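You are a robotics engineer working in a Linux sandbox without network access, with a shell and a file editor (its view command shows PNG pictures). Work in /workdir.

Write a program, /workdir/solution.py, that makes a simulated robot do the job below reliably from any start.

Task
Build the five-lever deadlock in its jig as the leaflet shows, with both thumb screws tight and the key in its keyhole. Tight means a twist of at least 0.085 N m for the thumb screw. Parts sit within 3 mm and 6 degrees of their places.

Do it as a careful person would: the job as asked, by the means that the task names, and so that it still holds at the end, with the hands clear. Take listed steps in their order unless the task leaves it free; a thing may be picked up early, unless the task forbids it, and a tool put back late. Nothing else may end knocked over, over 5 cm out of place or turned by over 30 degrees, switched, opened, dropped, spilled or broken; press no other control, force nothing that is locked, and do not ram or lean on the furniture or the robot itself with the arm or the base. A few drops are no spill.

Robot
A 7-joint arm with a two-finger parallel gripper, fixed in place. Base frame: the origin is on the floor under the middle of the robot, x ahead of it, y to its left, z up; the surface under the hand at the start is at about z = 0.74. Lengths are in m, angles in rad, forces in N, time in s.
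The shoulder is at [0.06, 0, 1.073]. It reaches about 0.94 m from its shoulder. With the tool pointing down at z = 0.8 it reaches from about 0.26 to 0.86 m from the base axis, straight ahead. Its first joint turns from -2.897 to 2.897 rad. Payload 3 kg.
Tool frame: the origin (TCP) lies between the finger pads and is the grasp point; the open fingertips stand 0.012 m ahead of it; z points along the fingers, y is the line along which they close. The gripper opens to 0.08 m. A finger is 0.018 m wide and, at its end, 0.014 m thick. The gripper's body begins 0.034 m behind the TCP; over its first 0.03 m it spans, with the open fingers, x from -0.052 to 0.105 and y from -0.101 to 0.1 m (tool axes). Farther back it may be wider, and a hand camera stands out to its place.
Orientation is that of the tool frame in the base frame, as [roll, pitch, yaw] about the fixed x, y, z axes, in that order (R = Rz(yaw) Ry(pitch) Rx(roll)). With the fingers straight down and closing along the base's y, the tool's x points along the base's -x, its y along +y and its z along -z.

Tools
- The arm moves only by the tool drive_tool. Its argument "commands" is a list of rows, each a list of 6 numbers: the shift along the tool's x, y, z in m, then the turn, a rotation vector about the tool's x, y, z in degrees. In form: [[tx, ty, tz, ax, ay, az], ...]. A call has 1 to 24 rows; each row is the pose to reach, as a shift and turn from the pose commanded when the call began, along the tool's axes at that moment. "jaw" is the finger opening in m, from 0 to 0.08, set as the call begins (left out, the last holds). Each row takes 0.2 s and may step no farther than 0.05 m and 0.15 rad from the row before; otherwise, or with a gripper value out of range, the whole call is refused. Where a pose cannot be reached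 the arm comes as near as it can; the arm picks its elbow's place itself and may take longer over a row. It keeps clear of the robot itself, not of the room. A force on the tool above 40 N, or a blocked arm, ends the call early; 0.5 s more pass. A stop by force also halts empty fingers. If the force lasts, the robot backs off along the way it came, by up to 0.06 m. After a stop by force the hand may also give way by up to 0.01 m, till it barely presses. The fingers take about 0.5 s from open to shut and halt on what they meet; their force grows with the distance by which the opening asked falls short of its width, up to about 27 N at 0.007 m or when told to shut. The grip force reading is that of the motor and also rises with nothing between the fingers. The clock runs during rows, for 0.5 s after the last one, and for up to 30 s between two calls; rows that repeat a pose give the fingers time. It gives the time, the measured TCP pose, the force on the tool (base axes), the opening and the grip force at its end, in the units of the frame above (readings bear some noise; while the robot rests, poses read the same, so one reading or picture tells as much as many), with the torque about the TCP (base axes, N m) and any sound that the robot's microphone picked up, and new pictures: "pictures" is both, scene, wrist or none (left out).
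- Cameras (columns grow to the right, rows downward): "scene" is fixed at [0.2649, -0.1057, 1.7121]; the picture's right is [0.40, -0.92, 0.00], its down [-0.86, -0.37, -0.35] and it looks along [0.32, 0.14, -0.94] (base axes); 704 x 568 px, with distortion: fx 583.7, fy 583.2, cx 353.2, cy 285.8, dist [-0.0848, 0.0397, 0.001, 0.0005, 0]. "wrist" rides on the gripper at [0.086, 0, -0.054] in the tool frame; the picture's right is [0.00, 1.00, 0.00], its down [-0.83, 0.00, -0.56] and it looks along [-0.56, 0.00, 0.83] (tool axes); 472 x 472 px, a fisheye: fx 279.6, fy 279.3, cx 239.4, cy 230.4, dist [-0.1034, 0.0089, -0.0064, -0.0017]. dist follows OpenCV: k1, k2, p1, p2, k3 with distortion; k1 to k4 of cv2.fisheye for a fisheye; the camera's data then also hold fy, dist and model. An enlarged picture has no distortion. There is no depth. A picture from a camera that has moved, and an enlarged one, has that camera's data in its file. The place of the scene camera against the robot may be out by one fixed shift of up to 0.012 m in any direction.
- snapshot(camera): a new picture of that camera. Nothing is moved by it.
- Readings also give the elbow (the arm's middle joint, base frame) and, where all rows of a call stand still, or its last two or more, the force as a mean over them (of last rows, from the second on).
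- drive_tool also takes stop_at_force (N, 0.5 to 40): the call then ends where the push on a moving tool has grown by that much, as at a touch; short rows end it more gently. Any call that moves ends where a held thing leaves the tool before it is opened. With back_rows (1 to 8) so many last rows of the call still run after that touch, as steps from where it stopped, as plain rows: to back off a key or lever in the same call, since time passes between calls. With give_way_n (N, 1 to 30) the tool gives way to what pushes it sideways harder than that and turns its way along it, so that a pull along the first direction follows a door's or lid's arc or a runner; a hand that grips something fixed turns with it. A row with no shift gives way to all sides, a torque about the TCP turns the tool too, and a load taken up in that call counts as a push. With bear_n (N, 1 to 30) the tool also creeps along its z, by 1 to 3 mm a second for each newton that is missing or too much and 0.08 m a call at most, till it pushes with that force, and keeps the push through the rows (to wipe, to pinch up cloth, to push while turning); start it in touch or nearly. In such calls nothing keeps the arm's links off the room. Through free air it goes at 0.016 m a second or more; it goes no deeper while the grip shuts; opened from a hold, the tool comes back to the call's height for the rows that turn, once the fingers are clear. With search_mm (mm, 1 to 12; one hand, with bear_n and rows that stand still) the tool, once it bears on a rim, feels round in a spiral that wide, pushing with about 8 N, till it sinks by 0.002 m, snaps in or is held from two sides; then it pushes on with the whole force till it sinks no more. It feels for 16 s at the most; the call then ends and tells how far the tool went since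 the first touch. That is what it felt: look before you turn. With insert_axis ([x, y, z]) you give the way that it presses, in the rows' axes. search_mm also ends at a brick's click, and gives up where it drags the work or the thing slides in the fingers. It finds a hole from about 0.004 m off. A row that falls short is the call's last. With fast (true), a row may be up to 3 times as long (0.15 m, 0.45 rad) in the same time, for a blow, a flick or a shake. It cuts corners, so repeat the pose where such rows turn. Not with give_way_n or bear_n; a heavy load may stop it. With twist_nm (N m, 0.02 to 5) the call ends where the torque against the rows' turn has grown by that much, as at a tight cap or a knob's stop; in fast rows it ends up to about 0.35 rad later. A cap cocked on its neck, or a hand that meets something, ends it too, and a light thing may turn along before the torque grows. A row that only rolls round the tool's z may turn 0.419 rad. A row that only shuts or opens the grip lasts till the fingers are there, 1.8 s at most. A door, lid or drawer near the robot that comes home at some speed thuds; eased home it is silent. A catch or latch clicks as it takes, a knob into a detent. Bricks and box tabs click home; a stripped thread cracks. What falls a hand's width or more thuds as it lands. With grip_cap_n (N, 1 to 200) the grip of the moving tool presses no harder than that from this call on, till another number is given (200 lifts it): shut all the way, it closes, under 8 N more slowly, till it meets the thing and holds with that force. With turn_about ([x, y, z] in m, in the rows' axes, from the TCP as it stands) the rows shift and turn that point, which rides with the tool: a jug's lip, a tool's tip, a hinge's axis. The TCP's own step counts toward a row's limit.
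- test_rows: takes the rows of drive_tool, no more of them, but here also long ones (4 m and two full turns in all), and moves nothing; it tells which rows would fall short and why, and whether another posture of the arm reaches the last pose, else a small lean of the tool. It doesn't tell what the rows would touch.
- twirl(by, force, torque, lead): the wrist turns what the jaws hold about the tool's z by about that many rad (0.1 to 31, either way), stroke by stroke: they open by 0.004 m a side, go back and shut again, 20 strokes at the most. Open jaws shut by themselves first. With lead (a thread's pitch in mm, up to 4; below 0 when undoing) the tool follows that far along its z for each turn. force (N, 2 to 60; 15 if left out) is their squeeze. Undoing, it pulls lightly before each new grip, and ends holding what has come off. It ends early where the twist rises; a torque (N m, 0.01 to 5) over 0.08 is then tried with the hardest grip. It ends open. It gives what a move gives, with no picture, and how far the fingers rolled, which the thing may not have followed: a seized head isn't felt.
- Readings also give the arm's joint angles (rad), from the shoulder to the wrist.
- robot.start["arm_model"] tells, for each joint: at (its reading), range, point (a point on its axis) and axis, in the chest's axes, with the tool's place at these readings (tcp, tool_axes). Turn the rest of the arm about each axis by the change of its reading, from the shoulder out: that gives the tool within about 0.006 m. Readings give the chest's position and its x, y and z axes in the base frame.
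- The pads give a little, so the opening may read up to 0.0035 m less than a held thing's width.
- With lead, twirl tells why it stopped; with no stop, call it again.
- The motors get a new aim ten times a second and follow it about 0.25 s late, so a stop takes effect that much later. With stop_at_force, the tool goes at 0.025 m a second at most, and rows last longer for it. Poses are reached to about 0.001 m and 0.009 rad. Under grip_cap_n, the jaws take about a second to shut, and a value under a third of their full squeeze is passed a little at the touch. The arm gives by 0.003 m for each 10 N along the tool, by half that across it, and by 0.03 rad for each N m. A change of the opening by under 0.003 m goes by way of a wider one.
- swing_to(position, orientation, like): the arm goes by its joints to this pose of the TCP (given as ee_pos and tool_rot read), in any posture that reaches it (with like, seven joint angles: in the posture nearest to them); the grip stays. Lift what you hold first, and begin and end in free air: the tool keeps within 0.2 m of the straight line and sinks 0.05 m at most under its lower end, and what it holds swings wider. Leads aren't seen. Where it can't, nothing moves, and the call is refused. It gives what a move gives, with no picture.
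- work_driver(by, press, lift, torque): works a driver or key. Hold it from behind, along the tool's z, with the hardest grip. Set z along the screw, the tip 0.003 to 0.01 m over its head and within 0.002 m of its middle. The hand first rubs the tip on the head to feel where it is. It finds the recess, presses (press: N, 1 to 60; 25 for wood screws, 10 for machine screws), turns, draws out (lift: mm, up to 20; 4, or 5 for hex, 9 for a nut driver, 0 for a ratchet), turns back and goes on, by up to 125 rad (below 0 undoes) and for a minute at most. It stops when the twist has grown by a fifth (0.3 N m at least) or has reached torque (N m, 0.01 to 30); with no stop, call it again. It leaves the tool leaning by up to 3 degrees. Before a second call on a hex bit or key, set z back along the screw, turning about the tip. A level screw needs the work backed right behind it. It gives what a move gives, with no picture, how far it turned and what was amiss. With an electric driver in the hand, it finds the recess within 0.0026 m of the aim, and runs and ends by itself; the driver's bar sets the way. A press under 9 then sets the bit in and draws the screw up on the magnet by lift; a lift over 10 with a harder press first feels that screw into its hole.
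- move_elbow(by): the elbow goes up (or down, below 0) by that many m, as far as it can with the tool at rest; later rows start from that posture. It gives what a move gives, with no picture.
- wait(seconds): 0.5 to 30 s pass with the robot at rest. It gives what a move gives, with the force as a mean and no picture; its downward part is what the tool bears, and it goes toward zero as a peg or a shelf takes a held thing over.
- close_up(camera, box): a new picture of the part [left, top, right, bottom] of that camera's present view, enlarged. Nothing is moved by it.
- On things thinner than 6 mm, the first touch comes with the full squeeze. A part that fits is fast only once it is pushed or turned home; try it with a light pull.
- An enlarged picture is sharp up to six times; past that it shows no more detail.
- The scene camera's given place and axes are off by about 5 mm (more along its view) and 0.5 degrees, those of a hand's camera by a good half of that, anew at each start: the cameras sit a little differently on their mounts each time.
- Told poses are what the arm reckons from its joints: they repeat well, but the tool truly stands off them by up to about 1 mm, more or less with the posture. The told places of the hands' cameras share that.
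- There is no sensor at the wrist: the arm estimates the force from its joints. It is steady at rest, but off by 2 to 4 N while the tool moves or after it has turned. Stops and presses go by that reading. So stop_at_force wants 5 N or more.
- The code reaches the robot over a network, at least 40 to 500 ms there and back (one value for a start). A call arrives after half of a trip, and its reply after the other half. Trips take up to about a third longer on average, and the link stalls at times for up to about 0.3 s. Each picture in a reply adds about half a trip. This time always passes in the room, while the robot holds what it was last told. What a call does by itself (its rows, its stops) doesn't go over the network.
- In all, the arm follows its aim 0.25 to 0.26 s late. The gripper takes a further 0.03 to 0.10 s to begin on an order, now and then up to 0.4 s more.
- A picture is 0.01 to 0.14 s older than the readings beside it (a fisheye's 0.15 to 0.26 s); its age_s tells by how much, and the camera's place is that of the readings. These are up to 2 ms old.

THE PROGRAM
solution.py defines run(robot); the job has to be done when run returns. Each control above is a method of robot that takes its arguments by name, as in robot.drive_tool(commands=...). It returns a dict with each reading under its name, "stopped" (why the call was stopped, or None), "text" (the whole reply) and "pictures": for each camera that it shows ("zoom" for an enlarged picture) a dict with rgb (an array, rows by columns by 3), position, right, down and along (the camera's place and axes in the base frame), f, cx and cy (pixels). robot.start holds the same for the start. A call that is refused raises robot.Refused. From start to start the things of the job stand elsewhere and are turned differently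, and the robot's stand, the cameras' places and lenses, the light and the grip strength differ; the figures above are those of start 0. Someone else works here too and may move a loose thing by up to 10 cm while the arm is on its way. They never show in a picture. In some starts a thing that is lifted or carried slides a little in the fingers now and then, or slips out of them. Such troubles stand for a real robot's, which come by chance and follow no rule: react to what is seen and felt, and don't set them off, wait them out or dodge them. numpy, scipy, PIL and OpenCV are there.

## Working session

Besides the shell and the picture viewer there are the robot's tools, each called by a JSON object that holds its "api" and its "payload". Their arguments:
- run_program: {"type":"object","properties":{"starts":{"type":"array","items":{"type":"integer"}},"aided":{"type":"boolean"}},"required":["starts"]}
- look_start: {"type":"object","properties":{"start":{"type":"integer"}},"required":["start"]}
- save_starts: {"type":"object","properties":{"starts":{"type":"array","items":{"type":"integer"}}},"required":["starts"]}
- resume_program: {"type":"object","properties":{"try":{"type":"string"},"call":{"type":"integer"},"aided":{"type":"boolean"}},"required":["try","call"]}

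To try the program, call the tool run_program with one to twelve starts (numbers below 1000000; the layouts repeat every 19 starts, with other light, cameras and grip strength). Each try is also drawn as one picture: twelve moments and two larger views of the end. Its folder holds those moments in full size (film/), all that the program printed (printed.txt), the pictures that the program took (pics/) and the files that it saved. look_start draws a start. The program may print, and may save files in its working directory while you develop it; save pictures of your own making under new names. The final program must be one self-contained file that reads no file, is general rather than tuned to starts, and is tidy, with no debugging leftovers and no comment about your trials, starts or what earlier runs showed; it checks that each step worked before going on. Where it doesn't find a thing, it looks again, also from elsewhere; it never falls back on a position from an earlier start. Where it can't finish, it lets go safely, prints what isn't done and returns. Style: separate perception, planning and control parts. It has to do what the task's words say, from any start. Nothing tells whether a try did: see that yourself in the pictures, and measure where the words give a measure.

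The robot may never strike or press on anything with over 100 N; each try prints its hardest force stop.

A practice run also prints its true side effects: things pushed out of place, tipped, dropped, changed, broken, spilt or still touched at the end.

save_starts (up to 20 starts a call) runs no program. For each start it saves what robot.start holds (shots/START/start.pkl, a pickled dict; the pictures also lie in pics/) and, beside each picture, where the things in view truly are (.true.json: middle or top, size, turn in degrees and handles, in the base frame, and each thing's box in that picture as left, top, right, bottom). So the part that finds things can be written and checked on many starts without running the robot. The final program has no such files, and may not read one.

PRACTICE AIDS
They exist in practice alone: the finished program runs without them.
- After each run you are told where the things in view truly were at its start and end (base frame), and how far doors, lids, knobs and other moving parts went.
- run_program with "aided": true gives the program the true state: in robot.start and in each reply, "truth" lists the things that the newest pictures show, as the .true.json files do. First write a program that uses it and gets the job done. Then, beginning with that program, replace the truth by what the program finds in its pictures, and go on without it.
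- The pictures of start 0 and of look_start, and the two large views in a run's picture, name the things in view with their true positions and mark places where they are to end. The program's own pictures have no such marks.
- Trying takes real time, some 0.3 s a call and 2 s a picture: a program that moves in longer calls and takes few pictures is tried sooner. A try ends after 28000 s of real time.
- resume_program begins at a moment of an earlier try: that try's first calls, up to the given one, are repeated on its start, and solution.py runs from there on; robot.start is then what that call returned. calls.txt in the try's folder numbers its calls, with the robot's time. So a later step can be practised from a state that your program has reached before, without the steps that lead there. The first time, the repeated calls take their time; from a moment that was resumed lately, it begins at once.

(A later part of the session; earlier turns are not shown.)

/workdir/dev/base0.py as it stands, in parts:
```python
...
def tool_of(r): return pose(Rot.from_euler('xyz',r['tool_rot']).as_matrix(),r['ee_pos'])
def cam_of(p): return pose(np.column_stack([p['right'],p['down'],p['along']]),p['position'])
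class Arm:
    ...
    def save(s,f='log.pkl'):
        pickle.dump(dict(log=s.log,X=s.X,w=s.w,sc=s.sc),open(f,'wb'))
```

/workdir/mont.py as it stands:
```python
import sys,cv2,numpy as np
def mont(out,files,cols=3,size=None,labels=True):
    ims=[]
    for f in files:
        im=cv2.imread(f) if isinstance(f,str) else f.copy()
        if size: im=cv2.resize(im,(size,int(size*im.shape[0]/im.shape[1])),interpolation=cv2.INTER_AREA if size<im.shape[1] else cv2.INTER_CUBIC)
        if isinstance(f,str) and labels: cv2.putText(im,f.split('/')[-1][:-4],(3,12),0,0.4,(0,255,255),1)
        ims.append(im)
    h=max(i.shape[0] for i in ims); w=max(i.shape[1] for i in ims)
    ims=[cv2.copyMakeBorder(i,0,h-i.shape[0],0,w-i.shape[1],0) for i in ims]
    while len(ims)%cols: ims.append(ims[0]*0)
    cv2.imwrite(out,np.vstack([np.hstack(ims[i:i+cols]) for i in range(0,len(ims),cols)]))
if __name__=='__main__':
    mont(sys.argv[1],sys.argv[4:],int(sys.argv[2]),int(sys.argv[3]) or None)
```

View /workdir/pics/a.png

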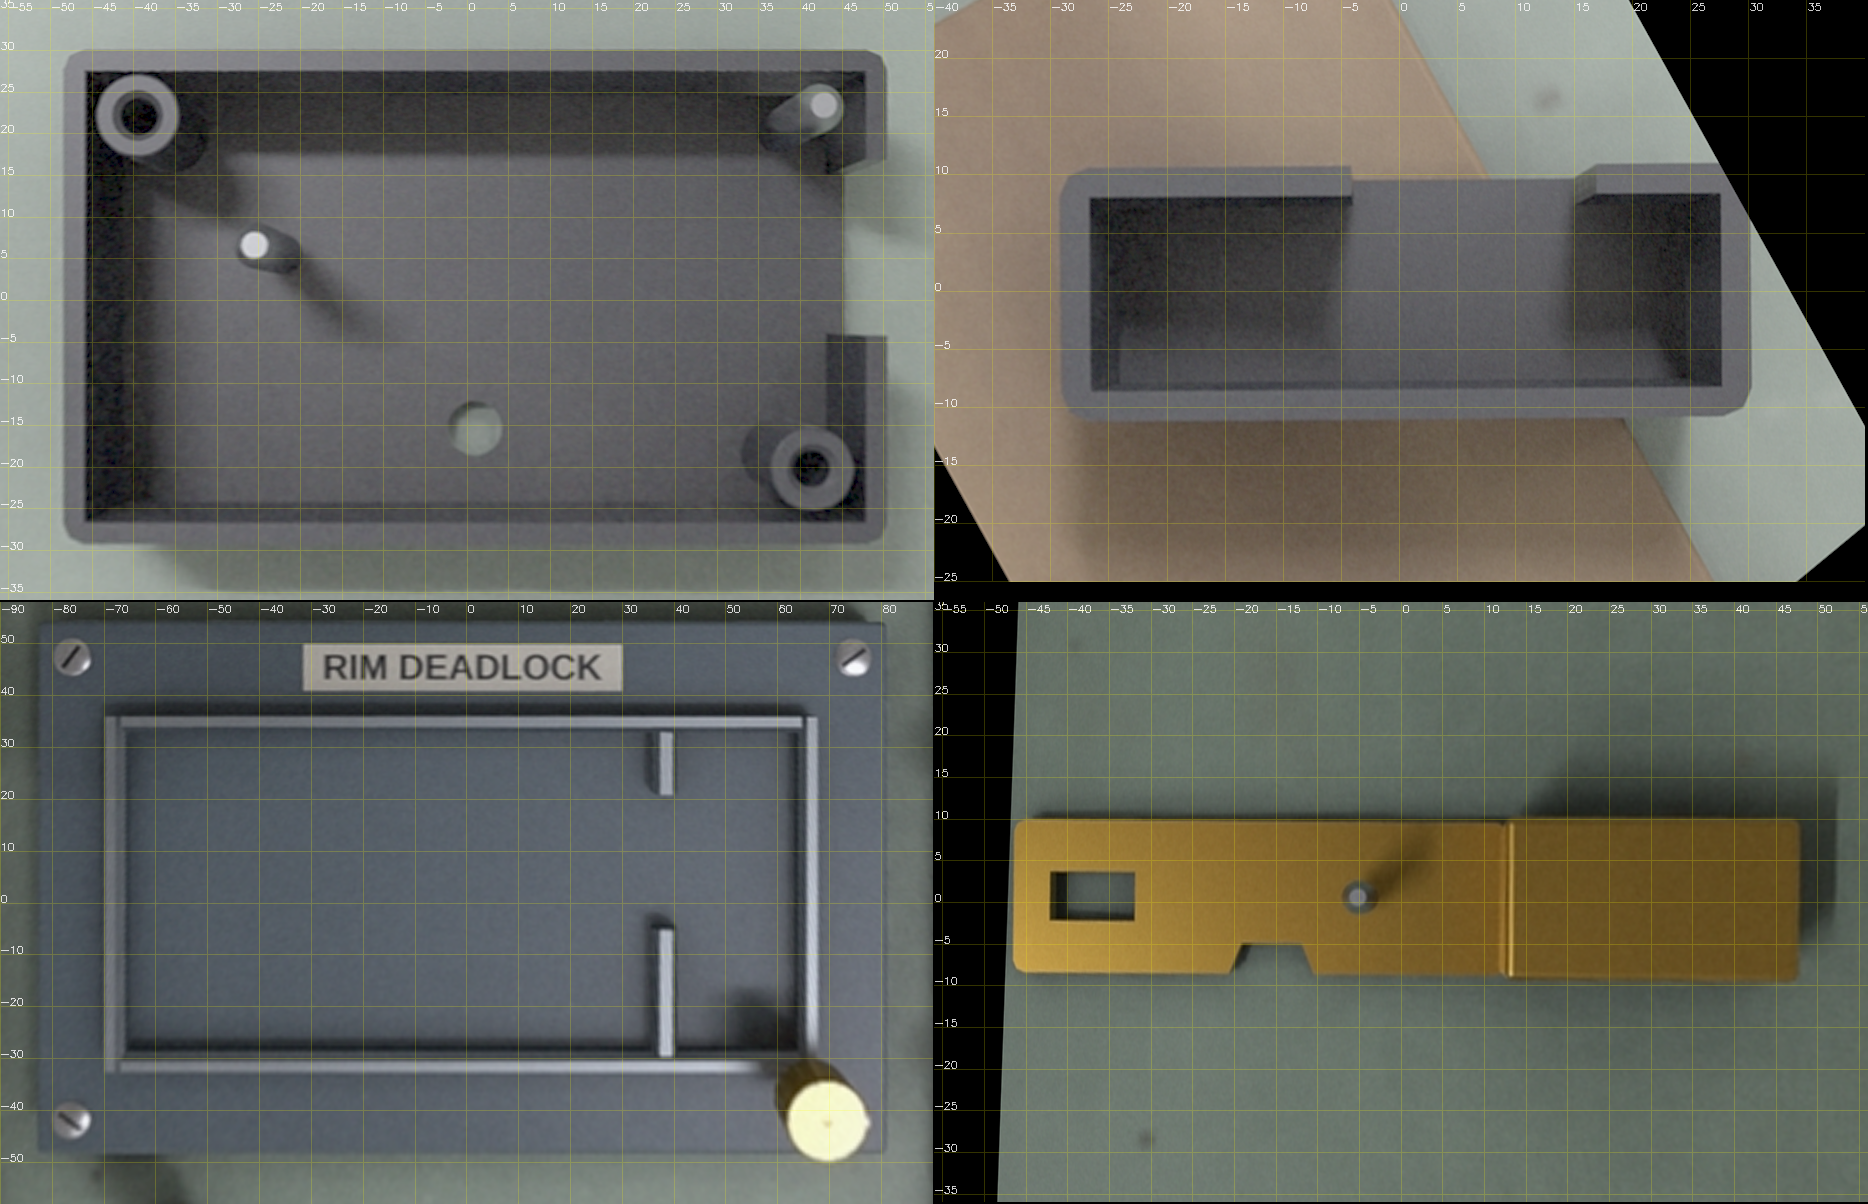

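```bash
mkdir -p /workdir/src && cd /workdir/src && cat > a_head.py <<'EOF'
"""Builds the five-lever deadlock in its jig.

The file has five parts: geometry, the shapes of the things, perception,
planning and control, followed by the job that ties them together.
Lengths are in mm and poses are 4 x 4 matrices; only Arm speaks in metres.
"""
from dataclasses import dataclass, field
from functools import cached_property, lru_cache
from itertools import product

import cv2
import numpy as np
from scipy.optimize import least_squares
from scipy.spatial.transform import Rotation

# =============================================================================
# Geometry
# =============================================================================

EX, EY, EZ = np.eye(3)


def unit(v):
    return v / np.maximum(np.linalg.norm(v, axis=-1, keepdims=True), 1e-12)


def dot(a, b):
    return np.einsum("...i,...i->...", a, b)


def frame(rotation, position=(0, 0, 0)):
    pose = np.eye(4)
    pose[:3, :3], pose[:3, 3] = rotation, position
    return pose


def shift(x=0.0, y=0.0, z=0.0):
    return frame(np.eye(3), (x, y, z))


def turn(axis, degrees):
    return frame(cv2.Rodrigues(np.asarray(axis, float) * np.radians(degrees))[0])


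def inverse(pose):
    return frame(pose[:3, :3].T, -pose[:3, :3].T @ pose[:3, 3])


def apply(pose, points):
    return np.asarray(points) @ pose[:3, :3].T + pose[:3, 3]


def nudged(pose, step):
    """The pose shifted by step[:3] and turned about its own origin by step[3:]."""
    rotation = cv2.Rodrigues(np.array(step[3:], float))[0]
    return frame(rotation @ pose[:3, :3], pose[:3, 3] + step[:3])


def step_between(start, end):
    """The step for which nudged(start, step) is end."""
    rotation = Rotation.from_matrix(end[:3, :3] @ start[:3, :3].T)
    return np.r_[end[:3, 3] - start[:3, 3], rotation.as_rotvec()]


def separation(a, b):
    """How far two poses are apart, in mm and in degrees."""
    step = step_between(a, b)
    return np.linalg.norm(step[:3]), np.degrees(np.linalg.norm(step[3:]))


def angle(a, b):
    return np.degrees(np.arccos(np.clip(dot(unit(a), unit(b)), -1, 1)))


def heading(v):
    return np.degrees(np.arctan2(v[1], v[0]))


def wrap(degrees):
    return (degrees + 180) % 360 - 180


def swing(a, b):
    """The smallest turn that brings direction a onto direction b."""
    axis = np.cross(a, b)
    if np.linalg.norm(axis) < 1e-6:
        axis = np.cross(a, EX if abs(a[0]) < 0.7 else EY)
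    return turn(unit(axis), angle(a, b))


def circle(x, y, diameter, corners=24):
    t = np.arange(corners) * 2 * np.pi / corners
    return np.c_[x + diameter / 2 * np.cos(t), y + diameter / 2 * np.sin(t)]


def rectangle(x0, x1, y0, y1, radius=0.0):
    """Anticlockwise from the corner (x1, y1); a rounded corner has two facets."""
    corners = [(x1 - radius, y1 - radius), (x0 + radius, y1 - radius),
               (x0 + radius, y0 + radius), (x1 - radius, y0 + radius)]
    if not radius:
        return corners
    return [(x + radius * np.cos(t), y + radius * np.sin(t))
            for k, (x, y) in enumerate(corners) for t in np.radians(90 * k + np.array([0, 45, 90]))]


class Prism:
    """An outline with holes, drawn out from z0 to z1; top is the outline at z1 if it tapers."""

    BORDER = 4.0

    def __init__(self, outline, z0, z1, material, holes=(), top=None, pose=np.eye(4)):
        self.z0, self.z1, self.material, self.pose = z0, z1, material, pose
        self.to_local = inverse(pose)
        self.rings = []
        for k, ring in enumerate([outline, *holes]):
            low = np.array(ring, float)
            high = np.array(top, float) if top is not None and k == 0 else low
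            if (cv2.contourArea(low.astype("f4"), oriented=True) > 0) != (k == 0):
                low, high = low[::-1], high[::-1]
            self.rings.append((low, high))

    @cached_property
    def _field(self):
        """Signed distance to the outline on a grid, with the grid's corner and pitch."""
        rings = [(low + high) / 2 for low, high in self.rings]
        corner = rings[0].min(0) - self.BORDER
        extent = rings[0].max(0) + self.BORDER - corner
        pitch = max(0.08, extent.max() / 900)
        mask = np.zeros((np.ceil(extent / pitch).astype(int) + 1)[::-1], np.uint8)
        cv2.fillPoly(mask, [np.round((r - corner) / pitch).astype(np.int32) for r in rings], 1)
        outside, inside = (cv2.distanceTransform(m, cv2.DIST_L2, 5) for m in (1 - mask, mask))
        return (outside - np.maximum(inside - 1, 0)) * pitch, corner, pitch

    def _outline_distance(self, xy):
        grid, corner, pitch = self._field
        cell = (xy - corner) / pitch + 0.5
        column = np.clip(cell[..., 0], 0, grid.shape[1] - 1)
        row = np.clip(cell[..., 1], 0, grid.shape[0] - 1)
        beyond = np.hypot(cell[..., 0] - column, cell[..., 1] - row) * pitch
        return grid[row.astype(int), column.astype(int)] + beyond

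    def distance(self, points):
        local = apply(self.to_local, points)
        across = self._outline_distance(local[..., :2])
        along = np.maximum(self.z0 - local[..., 2], local[..., 2] - self.z1)
        return np.where((across > 0) & (along > 0), np.hypot(across, along), np.maximum(across, along))

    def hides(self, points, eye, margin=0.0):
        """Which of the points this prism hides from the eye."""
        grid, corner, pitch = self._field
        start = apply(self.to_local, points)
        ray = apply(self.to_local, eye) - start + 1e-9
        low = np.r_[corner + self.BORDER, self.z0] - margin
        high = np.r_[corner + np.array(grid.shape[::-1]) * pitch - self.BORDER, self.z1] + margin
        a, b = (low - start) / ray, (high - start) / ray
        enter = np.maximum(np.minimum(a, b).max(1), 0)
        leave = np.minimum(np.maximum(a, b).min(1), 1)
        hidden = leave > enter
        if hidden.any():
            t = np.linspace(enter[hidden], leave[hidden], 16, axis=1)[..., None]
            path = start[hidden, None, :2] + t * ray[hidden, None, :2]
            hidden[hidden] = self._outline_distance(path).min(1) < margin
        return hidden

    def edges(self):
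        """Rows of start, end and the normals of the two faces that meet there."""
        rows = []
        for low, high in self.rings:
            low, high = np.c_[low, np.full(len(low), self.z0)], np.c_[high, np.full(len(low), self.z1)]
            side = unit(np.cross(np.roll(low, -1, 0) - low, high - low))
            up = np.tile(EZ, (len(low), 1))
            rows.append(np.stack([high, np.roll(high, -1, 0), up, side], 1))
            if self.z1 - self.z0 > 0.5:
                rows.append(np.stack([low, np.roll(low, -1, 0), -up, side], 1))
                rows.append(np.stack([low, high, np.roll(side, 1, 0), side], 1))
        rows = np.concatenate(rows) @ self.pose[:3, :3].T
        rows[:, :2] += self.pose[:3, 3]
        return rows

    def skin(self, spacing):
        """Points spread over the faces, and the normals there."""
        outline = self.rings[0][1]
        counts = np.ceil(np.ptp(outline, axis=0) / spacing).astype(int)
        axes = [np.linspace(a, b, 2 * n + 1)[1::2] for a, b, n in zip(outline.min(0), outline.max(0), counts)]
        flat = np.stack(np.meshgrid(*axes), -1).reshape(-1, 2)
        flat = flat[self._outline_distance(flat) < -0.3]
        rows = [(*xy, z, 0, 0, sign) for z, sign in ((self.z0, -1), (self.z1, 1)) for xy in flat]
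        levels = np.linspace(0, 1, 2 * int(np.ceil((self.z1 - self.z0 - 0.5) / spacing)) + 1)[1::2]
        for (low, high), level in product(self.rings, levels):
            ring = low + level * (high - low)
            run = np.roll(ring, -1, 0) - ring
            ends = np.cumsum(np.linalg.norm(run, axis=1))
            for s in np.arange(spacing / 2, ends[-1], spacing):
                k = np.searchsorted(ends, s)
                way = unit(run[k])
                xy = ring[k] + run[k] - way * (ends[k] - s)
                rows.append((*xy, self.z0 + level * (self.z1 - self.z0), way[1], -way[0], 0))
        rows = np.array(rows, float).reshape(-1, 6)
        return apply(self.pose, rows[:, :3]), rows[:, 3:] @ self.pose[:3, :3].T


def block(x0, x1, y0, y1, z0, z1, material="plain"):
    return Prism(rectangle(x0, x1, y0, y1), z0, z1, material)


def rod(x, y, diameter, z0, z1, material, top=None, bore=None):
    return Prism(circle(x, y, diameter), z0, z1, material,
                 holes=[circle(x, y, bore)] if bore else (), top=circle(x, y, top) if top else None)


class Table:
    """Equally long arrays, one row for each sample; indexing picks rows."""

    def __init__(self, **columns):
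        self.__dict__.update(columns)

    def __getitem__(self, rows):
        return Table(**{name: column[rows] for name, column in self.__dict__.items()})

    def __len__(self):
        return len(self.point)

    def thinned(self, most):
        return self if len(self) <= most else self[np.linspace(0, len(self) - 1, most).astype(int)]


class Shape:
    """A rigid thing made of prisms."""

    def __init__(self, *prisms, spacing=1.0):
        self.prisms, self.spacing = prisms, spacing

    def distance(self, points):
        return np.min([prism.distance(points) for prism in self.prisms], axis=0)

    def hides(self, points, eye, margin=0.0):
        hidden = np.zeros(len(points), bool)
        for prism in self.prisms:
            if prism.z1 - prism.z0 > 0.5:
                hidden |= prism.hides(points, eye, margin)
        return hidden

    @cached_property
    def corners(self):
        return np.unique(np.concatenate([prism.edges()[:, 0] for prism in self.prisms]).round(2), axis=0)

    @cached_property
    def middle(self):
        return (self.corners.min(0) + self.corners.max(0)) / 2

    @cached_property
    def radius(self):
        return np.linalg.norm(self.corners - self.middle, axis=1).max()

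    def _buried(self, points, owner):
        return np.any([(prism.distance(points) < 0) & (owner != k) for k, prism in enumerate(self.prisms)], axis=0)

    @cached_property
    def edges(self):
        """Samples along the edges. normals: of the two faces; ways: where these faces lead."""
        rows = [prism.edges() for prism in self.prisms]
        owner = np.concatenate([np.full(len(r), k) for k, r in enumerate(rows)])
        rows = np.concatenate(rows)
        length = np.linalg.norm(rows[:, 1] - rows[:, 0], axis=1)
        count = np.maximum(np.round(length / self.spacing), 1).astype(int)
        source = np.repeat(np.arange(len(rows)), count)
        share = np.concatenate([(np.arange(n) + 0.5) / n for n in count])
        start, end, first, second = rows[source].transpose(1, 0, 2)
        owner = owner[source]
        point, tangent = start + share[:, None] * (end - start), unit(end - start)
        sharp = dot(first, second) < 0.64
        printed = np.array([p.z1 - p.z0 <= 0.5 for p in self.prisms])[owner]
        covered = [self._buried(point + 0.35 * unit(way), owner) & ~printed
                   for way in (first - second, second - first, first + second)]
        filled = np.sum(covered, axis=0)
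        hollow = sharp & (filled == 2) & covered[2]
        first = np.where((hollow & covered[0])[:, None], -first, first)
        second = np.where((hollow & covered[1])[:, None], -second, second)
        normals = np.stack([first, second], 1)
        ways = np.cross(tangent[:, None], normals)
        ways *= (np.sign(dot(ways, normals[:, ::-1])) * np.where(hollow, 1, -1)[:, None])[..., None]
        normals[printed, 1] = normals[printed, 0]
        material = np.array([p.material for p in self.prisms])[owner]
        samples = Table(point=point, tangent=tangent, normals=normals, ways=ways, sharp=sharp,
                        material=material, source=source, share=share)
        return samples[np.where(sharp, (filled == 0) | hollow, ~covered[2])]

    @cached_property
    def skin(self):
        """Samples on the faces that lie open."""
        parts = [prism.skin(2.5 * self.spacing) for prism in self.prisms]
        owner = np.concatenate([np.full(len(p), k) for k, (p, _) in enumerate(parts)])
        point, normal = (np.concatenate(column) for column in zip(*parts))
        material = np.array([p.material for p in self.prisms])[owner]
        covered = self._buried(point + 0.02 * normal, owner) | self._buried(point + 0.3 * normal, owner)
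        return Table(point=point, normal=normal, material=material)[~covered]

    def edges_seen_from(self, eye, most):
        """The edge samples that show from there; way points into the face that shows best."""
        edges = self.edges
        facing = dot(edges.normals, unit(eye - edges.point)[:, None])
        shown = np.where(edges.sharp, facing.max(1) > 0.05, facing[:, 0] * facing[:, 1] < 0)
        rows = np.flatnonzero(shown)
        rows = rows[np.linspace(0, len(rows) - 1, min(len(rows), most * 3 // 2)).astype(int)]
        edges, facing = edges[rows], facing[rows]
        outward = unit(edges.normals.sum(1))
        best = edges.ways[np.arange(len(rows)), facing.argmax(1)]
        edges.way = np.where(edges.sharp[:, None], best, -outward)
        edges.lifted = edges.point + 0.3 * outward
        edges.rim = facing.min(1) < 0
        return edges[~self.hides(edges.lifted, eye)]

    def skin_seen_from(self, eye, most):
        skin = self.skin[dot(self.skin.normal, unit(eye - self.skin.point)) > 0.25].thinned(most * 3 // 2)
        return skin[~self.hides(skin.point + 0.3 * skin.normal, eye)]
EOF
cd ../dev; cat > core1.py <<'EOF'
exec(open('/workdir/src/a_head.py').read())
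import pickle,sys
sys.path.insert(0,'/workdir')
from mont import mont
np.set_printoptions(precision=2,suppress=True,linewidth=200)
class View:
    def __init__(s,p,dX=np.eye(4)):
        s.rgb=p['rgb'];s.f=p['f'];s.c=np.array([p['cx'],p['cy']])
        U,_,V=np.linalg.svd(np.column_stack([p['right'],p['down'],p['along']]))
        s.told=frame(U@V,np.array(p['position'])*1e3);s.pose=s.told@dX
        s.im=cv2.GaussianBlur(s.rgb.astype('f4'),(0,0),0.7);s.occ=[]
    def project(s,P):
        q=apply(inverse(s.pose),P);return q[...,:2]/q[...,2:]*s.f+s.c
    def scale(s,P): return s.f/apply(inverse(s.pose),P)[...,2]
def sample(im,uv): 
    uv=uv.astype('f4');return cv2.remap(im,uv[...,0],uv[...,1],cv2.INTER_LINEAR,borderMode=cv2.BORDER_REPLICATE)
def match(shape,pose,v,r,off=np.zeros(2)):
    e=shape.edges_seen_from(apply(inverse(pose),v.pose[:3,3]),1500)
    for sh,T in v.occ: e=e[~sh.hides(apply(inverse(T)@pose,e.lifted),apply(inverse(T),v.pose[:3,3]),0.5)]
    P=apply(pose,e.point);u=v.project(P)+off
    t=unit(v.project(apply(pose,e.point+.01*e.tangent))+off-u);n=t[:,::-1]*[1,-1]
    R=max(r*v.scale(P).mean(),2);s=np.arange(-R-1,R+1.01,.5)
    G=u[:,None]+s[None,:,None]*n[:,None]
    pr=sum(sample(v.im,G+k*t[:,None]) for k in(-1.5,0,1.5))/3
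    g=np.linalg.norm(pr[:,2:]-pr[:,:-2],axis=2);br=pr[:,1:-1].mean(2);s=s[1:-1]
    a,b,c=g[:,:-2],g[:,1:-1],g[:,2:];pk=(b>a)&(b>=c)
    pos=s[1:-1]+.5*.5*(a-c)/np.minimum(a-2*b+c,-1e-6)
    st=b/(1.5+.035*br[:,1:-1]);w=pk*st**4/(1+st**4)*np.exp(-.5*(np.where(pk,pos,0)/(R*.6))**2)*st**.3
    k=w.argmax(1);i=np.arange(len(k));ok=(w[i,k]>.25)&(u>3).all(1)&(u<np.array(v.rgb.shape[1::-1])-4).all(1)
    return e[ok],(u+pos[i,k,None]*n)[ok],n[ok],u,ok
def draw(shape,pose,v,off=np.zeros(2),gam=.7,k=2):
    e,q,n,u,ok=match(shape,pose,v,0.2,off)
    im=cv2.resize((255*(v.rgb[...,::-1]/255.)**gam).astype('u1'),None,fx=k,fy=k,interpolation=cv2.INTER_CUBIC)
    for p,o in zip(u,ok): cv2.circle(im,tuple(np.round(((p+.5)*k-.5)*16).astype(int).tolist()),14,(0,255,0) if o else (0,0,255),-1,cv2.LINE_AA,4)
    return im
def pfit(make,par,free,groups,radii=(1.5,1,.6,.4,.3,.25),flat=True,cal=False,sig=0.15):
    """groups: list of [pose, views]; fits poses, view offsets, free params and optionally the mount"""
    par=dict(par);views=[v for _,vs in groups for v in vs];offs=np.zeros((len(views),2))
    for it,r in enumerate(radii):
        sh=make(**par);M=[];j=0
        for gi,(T,vs) in enumerate(groups):
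            for v in vs:
                sc=v.scale(T[:3,3]);M.append((gi,v,sc,inverse(v.told)@v.pose,*match(sh,T,v,r,offs[j]*sc)[:3]));j+=1
        fr=free if it>0 else [];G=len(groups);nv=len(views);cache={}
        def un(x): return x[:6*G].reshape(G,6)*([1,1,1,0,0,.01] if flat else [1,1,1,.01,.01,.01]),x[6*G:6*G+2*nv].reshape(nv,2),x[6*G+2*nv:6*G+2*nv+6]*[1,1,1,.01,.01,.01]*cal,x[6*G+2*nv+6:]
        def res(x):
            d,o,c,pp=un(x);key=pp.tobytes()
            if key not in cache: cache[key]=np.concatenate([p.edges() for p in make(**{**par,**{k:par[k]+z for k,z in zip(fr,pp)}}).prisms])
            rows=cache[key];out=[]
            for j,(gi,v,sc,dX,e,q,n) in enumerate(M):
                v.pose=v.told@nudged(dX,c)
                P=rows[e.source,0]+e.share[:,None]*(rows[e.source,1]-rows[e.source,0])
                out.append(dot(v.project(apply(nudged(groups[gi][0],d[gi]),P))+o[j]*sc-q,n)/sc)
            return np.concatenate(out+[o.ravel()*.2/sig,x*.01])
        x0=np.r_[np.zeros(6*G),offs.ravel(),np.zeros(6+len(fr))]
        s=least_squares(res,x0,loss='soft_l1',f_scale=r/5,max_nfev=15);res(s.x)
        d,offs,c,pp=un(s.x)
        for g,dd in zip(groups,d): g[0]=nudged(g[0],dd)
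        for k,z in zip(fr,pp): par[k]+=z
    print('med',np.median(abs(s.fun)).round(3),'offs rms',offs.std().round(2),{k:round(float(par[k]),2) for k in free})
    for T,_ in groups: print('   ',T[:3,3],round(heading(T[:3,0]),2),round(angle(T[:3,2],EZ),2))
    return [draw(make(**par),groups[gi][0],v,offs[j]*sc) for j,(gi,v,sc,*_) in enumerate(M)]
ALONG_X=frame(np.array([[0,0,1.],[1,0,0],[0,1,0]]))   # outline in (y,z), drawn along x
ALONG_Y=frame(np.array([[1.,0,0],[0,0,-1],[0,1,0]]))   # outline in (x,z), drawn along -y
EOF
cat > fit1.py <<'EOF'
from core1 import *
L=pickle.load(open('/workdir/runs/003_start0/log.pkl','rb'))['log'];dX=np.load('dX0.npy');dX[:3,3]*=1e3
V=lambda n:[View(e['pic'],dX) for e in L if e['name']==n]
def case(a,b,r,w,h,fl,g0,g1,bx,by,bd,bh,bore,px,py,pd,pt,pz,ph,dx,dy,kx,ky,kd):
    out=rectangle(-a,a,-b,b,r)
    wall=[(a,g1),*out,(a,g0),(a-w,g0),*rectangle(w-a,a-w,w-b,b-w)[::-1],(a-w,g1)]
    return Shape(Prism(out,0,fl,'d',[circle(kx,ky,kd)]),Prism(wall,fl,h,'d'),rod(-bx,by,bd,fl,bh,'d',bore=bore),rod(bx,-by,bd,fl,bh,'d',bore=bore),
      *[q for x,y in((px,py),(dx,dy)) for q in (rod(x,y,pd,fl,pz,'s'),rod(x,y,pd,pz,ph,'s',top=pt))])
p=dict(a=50,b=30,r=3,w=2.5,h=21,fl=3,g0=-4.6,g1=16.6,bx=41,by=21.5,bd=10,bh=21,bore=6,px=-26,py=6,pd=5,pt=3,pz=23,ph=26,dx=41,dy=22,kx=0,ky=-17,kd=7)
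i1=pfit(case,p,list(p),[[shift(440,89,739.5)@turn(EZ,95),V('case')]])
def keep(a,b,r,w,h,fl,g0,g1):
    out=rectangle(-a,a,-b,b,r)
    wall=[(a,g1),*out,(a,g0),(a-w,g0),*rectangle(w-a,a-w,w-b,b-w)[::-1],(a-w,g1)]
    return Shape(Prism(out,0,fl,'d'),Prism(np.array(wall)*[-1,1],fl,h,'d'))
p=dict(a=11,b=30,r=3,w=2.5,h=21,fl=3,g0=-4.6,g1=16.6)
i2=pfit(keep,p,list(p),[[shift(531,212,747.5)@turn(EZ,61),V('keep')]])
def bolt(a,b,r,t,h,hx,n0,n1,n2,n3,ny,s0,s1,sw,px,pd,pt,pz,ph):
    out=[(hx,b),*rectangle(-a,a,-b,b,r)[3:9],(n0,-b),(n1,ny),(n2,ny),(n3,-b),(hx,-b)]
    return Shape(Prism(out,0,t,'b',[rectangle(s0,s1,-sw,sw)]),block(hx,a,-b,b,0,h),rod(px,0,pd,t,pz,'s'),rod(px,0,pd,pz,ph,'s',top=pt))
p=dict(a=50,b=10,r=2,t=4,h=17,hx=14,n0=-23,n1=-21,n2=-13,n3=-11.5,ny=-6,s0=-46,s1=-35,sw=3.1,px=-5.5,pd=4,pt=2,pz=15,ph=18)
i3=pfit(bolt,p,list(p),[[shift(731,43.6,739.5)@turn(EZ,1.8),V('bolt')]])
def cover(a,b,r,t,bx,by,d1,d2,px,py,pd,dx,dy,dd,kx,ky,kd,kw,kl):
    s=np.arcsin(kw*2/kd);tt=np.linspace(s,2*np.pi-s,20)
    kh=[*np.c_[kx+kd/2*np.sin(tt),ky-kd/2*np.cos(tt)],(kx-kw,kl),(kx+kw,kl)]
    return Shape(Prism(rectangle(-a,a,-b,b,r),2-t,2,'s',[circle(-bx,by,d1),circle(bx,-by,d2),circle(px,py,pd),circle(dx,dy,dd),kh]))
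p=dict(a=50,b=30,r=3,t=2,bx=41,by=21.5,d1=6,d2=5.6,px=-26,py=6,pd=6.4,dx=41,dy=22,dd=6.4,kx=0,ky=-17,kd=7,kw=2,kl=-26.6)
i4=pfit(cover,p,list(p),[[shift(697.7,258,757.5)@turn(EZ,-84.6),V('cover')]])
mont('../pics/a.png',[i1[3],i2[0],i3[3],i3[2]],2)
EOF
time python3 fit1.py
```

```text
med 0.053 offs rms 0.23 {'a': 50.13, 'b': 30.1, 'r': 2.66, 'w': 2.58, 'h': 21.01, 'fl': 2.5, 'g0': -4.74, 'g1': 16.7, 'bx': 41.18, 'by': 21.7, 'bd': 9.88, 'bh': 20.58, 'bore': 5.37, 'px': -26.08, 'py': 6.03, 'pd': 5.64, 'pt': 2.98, 'pz': 22.75, 'ph': 26.08, 'dx': 41.1, 'dy': 22.54, 'kx': -0.02, 'ky': -17.59, 'kd': 7.28}
    [439.61  89.81 738.9 ] 94.98 0.0
med 0.023 offs rms 0.18 {'a': 11.06, 'b': 30.08, 'r': 2.6, 'w': 2.6, 'h': 20.97, 'fl': 2.5, 'g0': -4.65, 'g1': 16.7}
    [530.59 212.36 747.16] 61.44 0.0
med 0.054 offs rms 0.3 {'a': 50.05, 'b': 10.04, 'r': 1.56, 't': 3.06, 'h': 15.44, 'hx': 15.13, 'n0': -21.54, 'n1': -19.98, 'n2': -11.9, 'n3': -10.41, 'ny': -6.08, 's0': -45.26, 's1': -34.04, 'sw': 3.25, 'px': -3.95, 'pd': 4.1, 'pt': 1.98, 'pz': 14.48, 'ph': 17.62}
    [729.69  43.54 738.97] 1.58 0.0
med 0.029 offs rms 0.21 {'a': 50.24, 'b': 30.17, 'r': 2.66, 't': 2.02, 'bx': 41.17, 'by': 21.14, 'd1': 6.23, 'd2': 5.81, 'px': -26.13, 'py': 6.01, 'pd': 6.38, 'dx': 41.16, 'dy': 22.54, 'dd': 6.41, 'kx': -0.0, 'ky': -17.59, 'kd': 7.06, 'kw': 1.93, 'kl': -27.01}
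    [697.58 258.03 756.61] -84.65 0.0
real	0m5.370s
user	0m9.550s
sys	0m0.240s
```

View /workdir/pics/a.png

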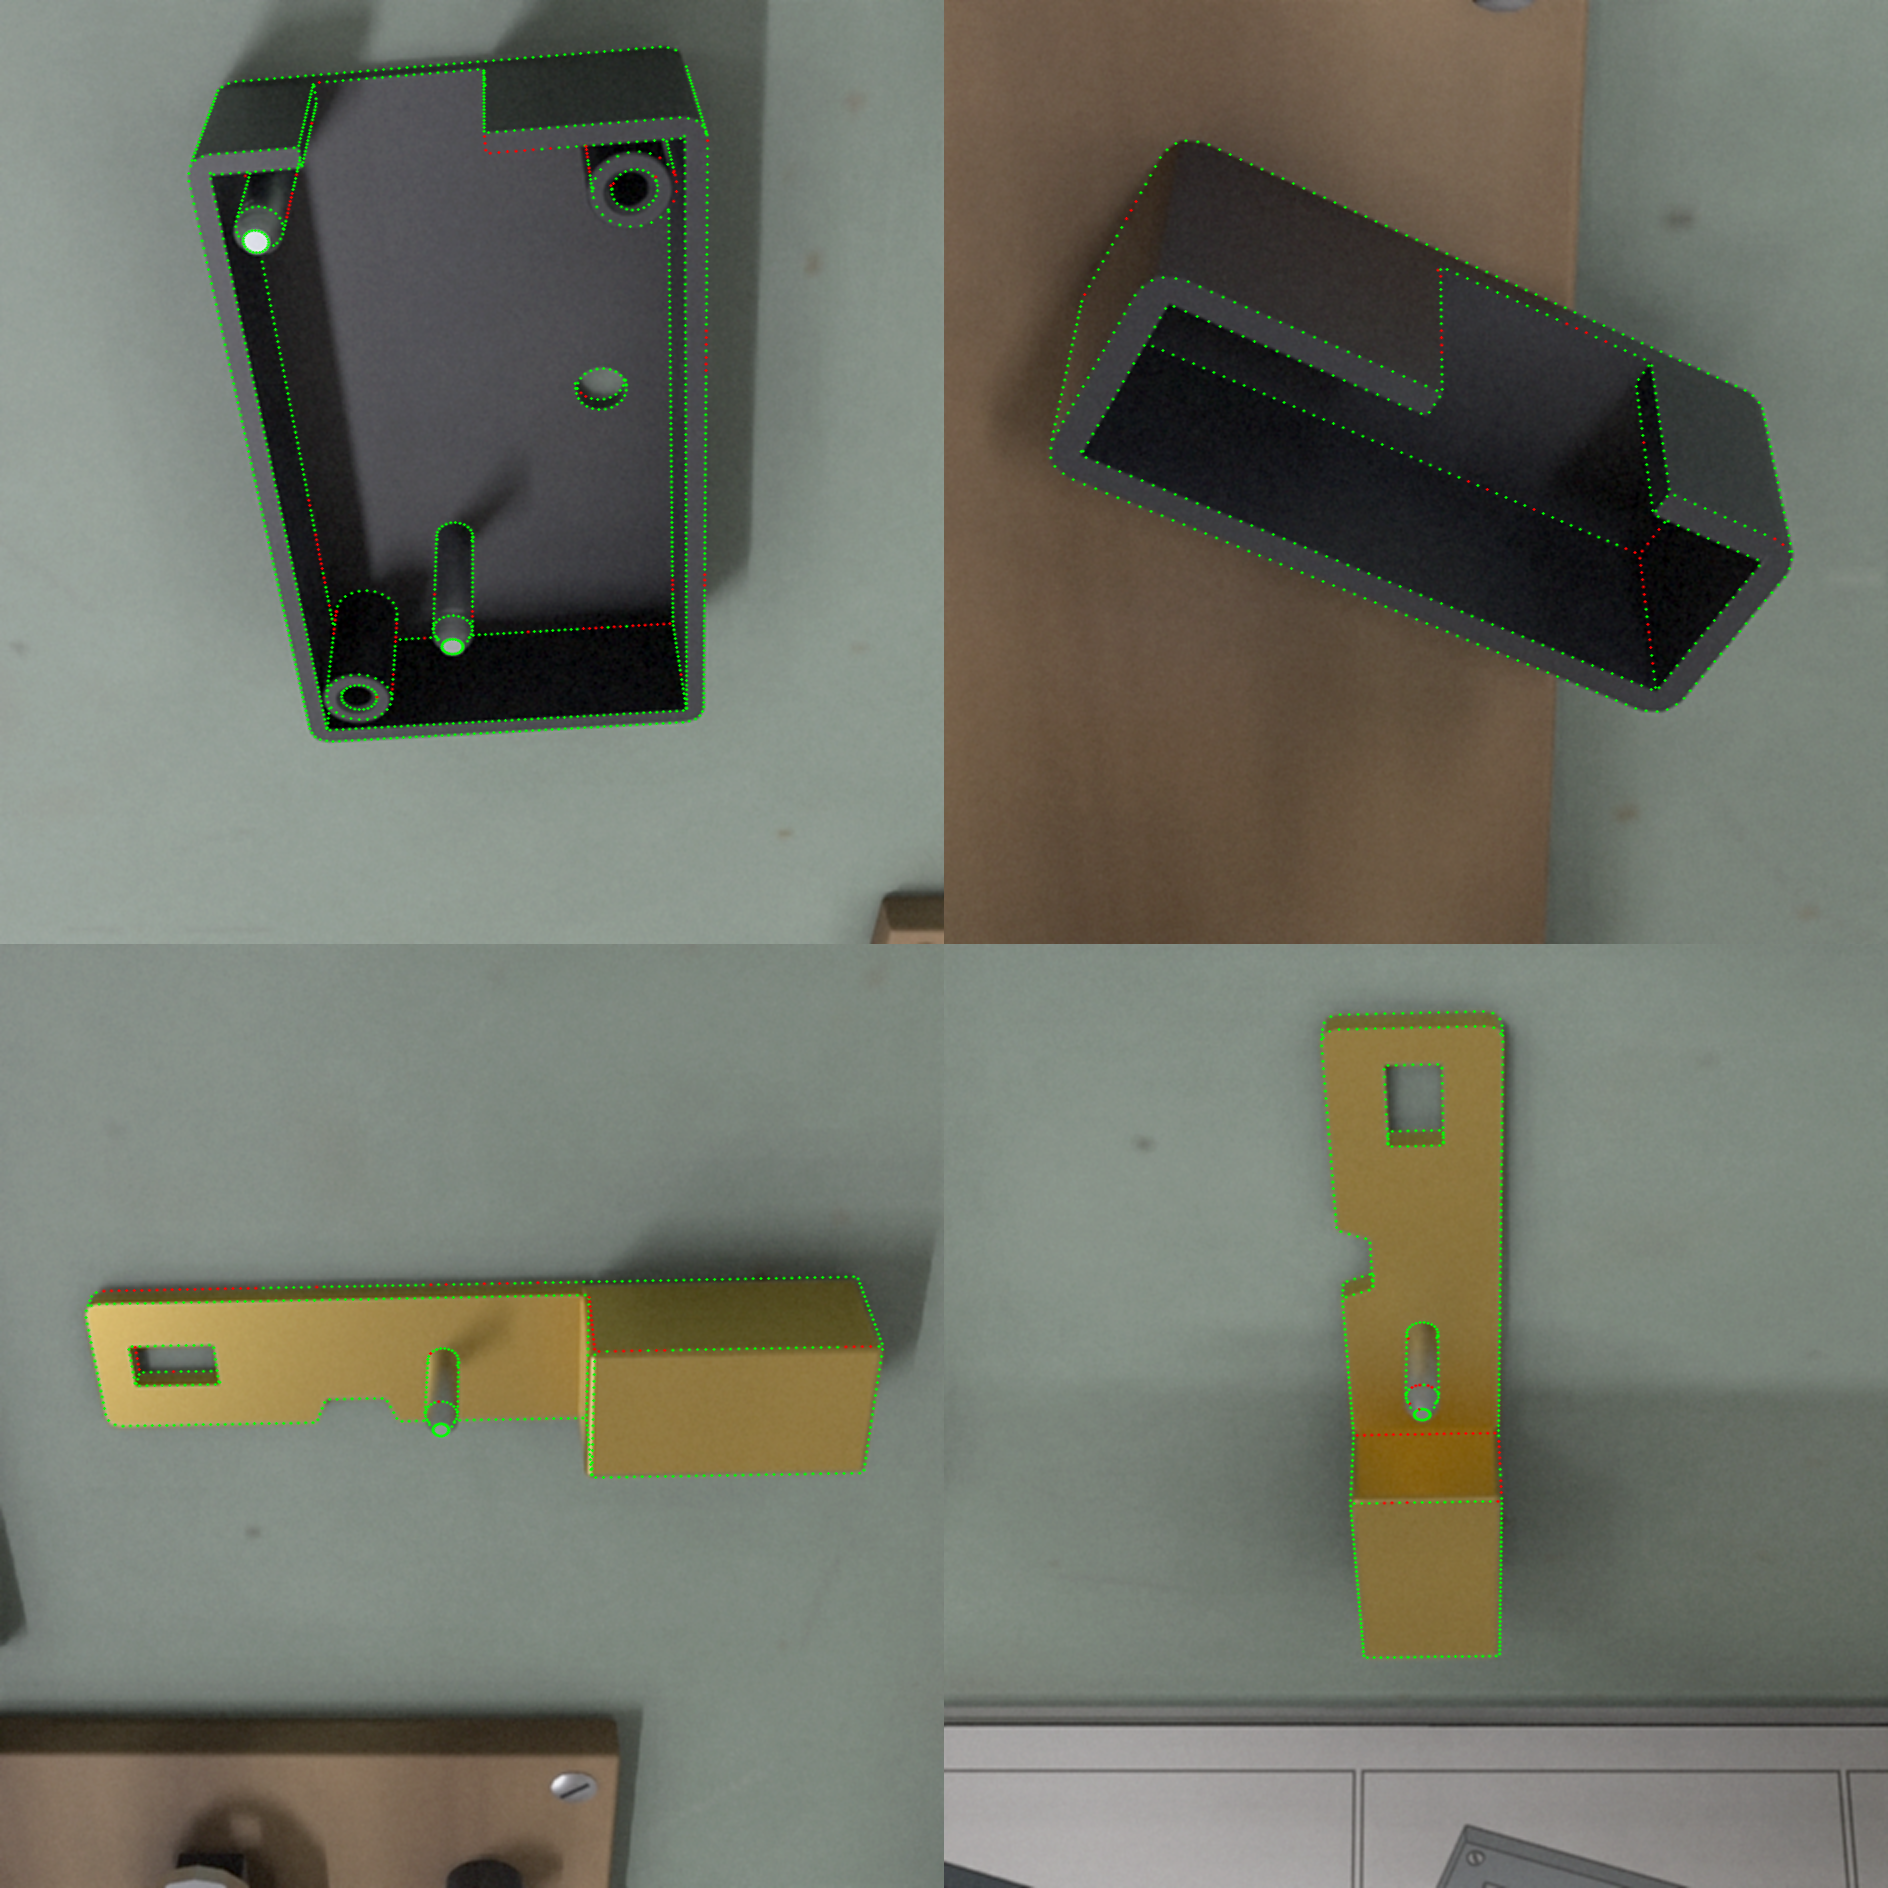

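```bash
cd /workdir/dev && cat > fit2.py <<'EOF'
from core1 import *
L=pickle.load(open('/workdir/runs/003_start0/log.pkl','rb'))['log'];dX=np.load('dX0.npy');dX[:3,3]*=1e3
V=lambda n:[View(e['pic'],dX) for e in L if e['name']==n]
def cover(r,bx,by,bx2,by2,d1,d2,px,py,pd,dx,dy,dd,kx,ky,kd,kw,kl,a=50,b=30,t=2):
    s=np.arcsin(kw*2/kd);tt=np.linspace(s,2*np.pi-s,20)
    kh=[*np.c_[kx+kd/2*np.sin(tt),ky-kd/2*np.cos(tt)],(kx-kw,kl),(kx+kw,kl)]
    return Shape(Prism(rectangle(-a,a,-b,b,r),2-t,2,'s',[circle(-bx,by,d1),circle(bx2,-by2,d2),circle(px,py,pd),circle(dx,dy,dd),kh]))
p=dict(r=2.6,bx=41,by=22,bx2=41,by2=21,d1=6,d2=5.6,px=-26,py=6,pd=6.4,dx=41,dy=22.5,dd=6.4,kx=0,ky=-17.5,kd=7,kw=2,kl=-27)
pfit(cover,p,list(p),[[shift(697.7,258,757.5)@turn(EZ,-84.6),V('cover')]])
def jig(x0,x1,y0,y1,lx0,lx1,ly0,ly1,lz,gx0,gx1,gy,w,h,c,ch,dx0,dx1,dy0,dy1,dh,t):
    def prof(u,s): return [(u,0),(u+s*w,0),(u+s*w,h),(u+s*c,h),(u,h-ch)]
    return Shape(block(x0,x1,y0,y1,-t,0),block(lx0,lx1,ly0,ly1,lz-.1,lz),
      Prism(prof(gy,1),gx0,gx1,'r',pose=ALONG_X),Prism(prof(-gy,-1),gx0,gx1,'r',pose=ALONG_X),
      Prism(prof(gx0,-1),-gy-w,gy+w,'r',pose=ALONG_Y),Prism(prof(gx1,1),-gy-w,gy+w,'r',pose=ALONG_Y),
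      block(dx0,dx1,-gy,dy0,0,dh),block(dx0,dx1,dy1,gy,0,dh))
o=16.0
p=dict(x0=-83.2+o,x1=81.3+o,y0=-51,y1=52.7,lx0=-31.8+o,lx1=30.3+o,ly0=39.5,ly1=48.6,lz=0.2,gx0=-50.6,gx1=63.5+o,gy=30.6,w=3,h=4,c=1,ch=1,dx0=36.4+o,dx1=39.2+o,dy0=-6.5,dy1=19,dh=4,t=10)
vs=V('jig');g=[[shift(604.2,68+o,749.6)@turn(EZ,-90),vs]]
ims=pfit(jig,p,[k for k in p if k not in('gx0',)],g,radii=(2,1.5,1,.7,.5,.4,.4),cal=True)
dX=inverse(vs[0].told)@vs[0].pose;print(step_between(np.eye(4),dX)*[1,1,1,1e3,1e3,1e3]);np.save('dX1.npy',dX)
mont('../pics/a.png',[ims[1],ims[7]],2)
EOF
time python3 fit2.py
```

```text
med 0.059 offs rms 0.23 {'r': 2.52, 'bx': 41.06, 'by': 21.99, 'bx2': 41.03, 'by2': 20.98, 'd1': 5.77, 'd2': 5.8, 'px': -26.05, 'py': 5.99, 'pd': 6.35, 'dx': 40.99, 'dy': 22.46, 'dd': 6.39, 'kx': 0.01, 'ky': -17.5, 'kd': 7.03, 'kw': 1.92, 'kl': -26.87}
    [697.67 258.07 757.77] -84.67 0.0
med 0.088 offs rms 0.19 {'x0': -66.13, 'x1': 99.33, 'y0': -50.93, 'y1': 52.68, 'lx0': -14.62, 'lx1': 47.56, 'ly0': 39.41, 'ly1': 48.53, 'lz': 0.5, 'gx1': 83.54, 'gy': 32.05, 'w': 0.74, 'h': 5.11, 'c': -5.58, 'ch': 31.49, 'dx0': 54.39, 'dx1': 56.61, 'dy0': -5.97, 'dy1': 20.38, 'dh': 5.1, 't': 9.31}
    [604.33  85.03 749.38] -90.01 0.0
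[-0.13  1.53  1.31 -5.99  1.48 -3.62]
real	0m13.148s
user	0m24.174s
sys	0m0.212s
```

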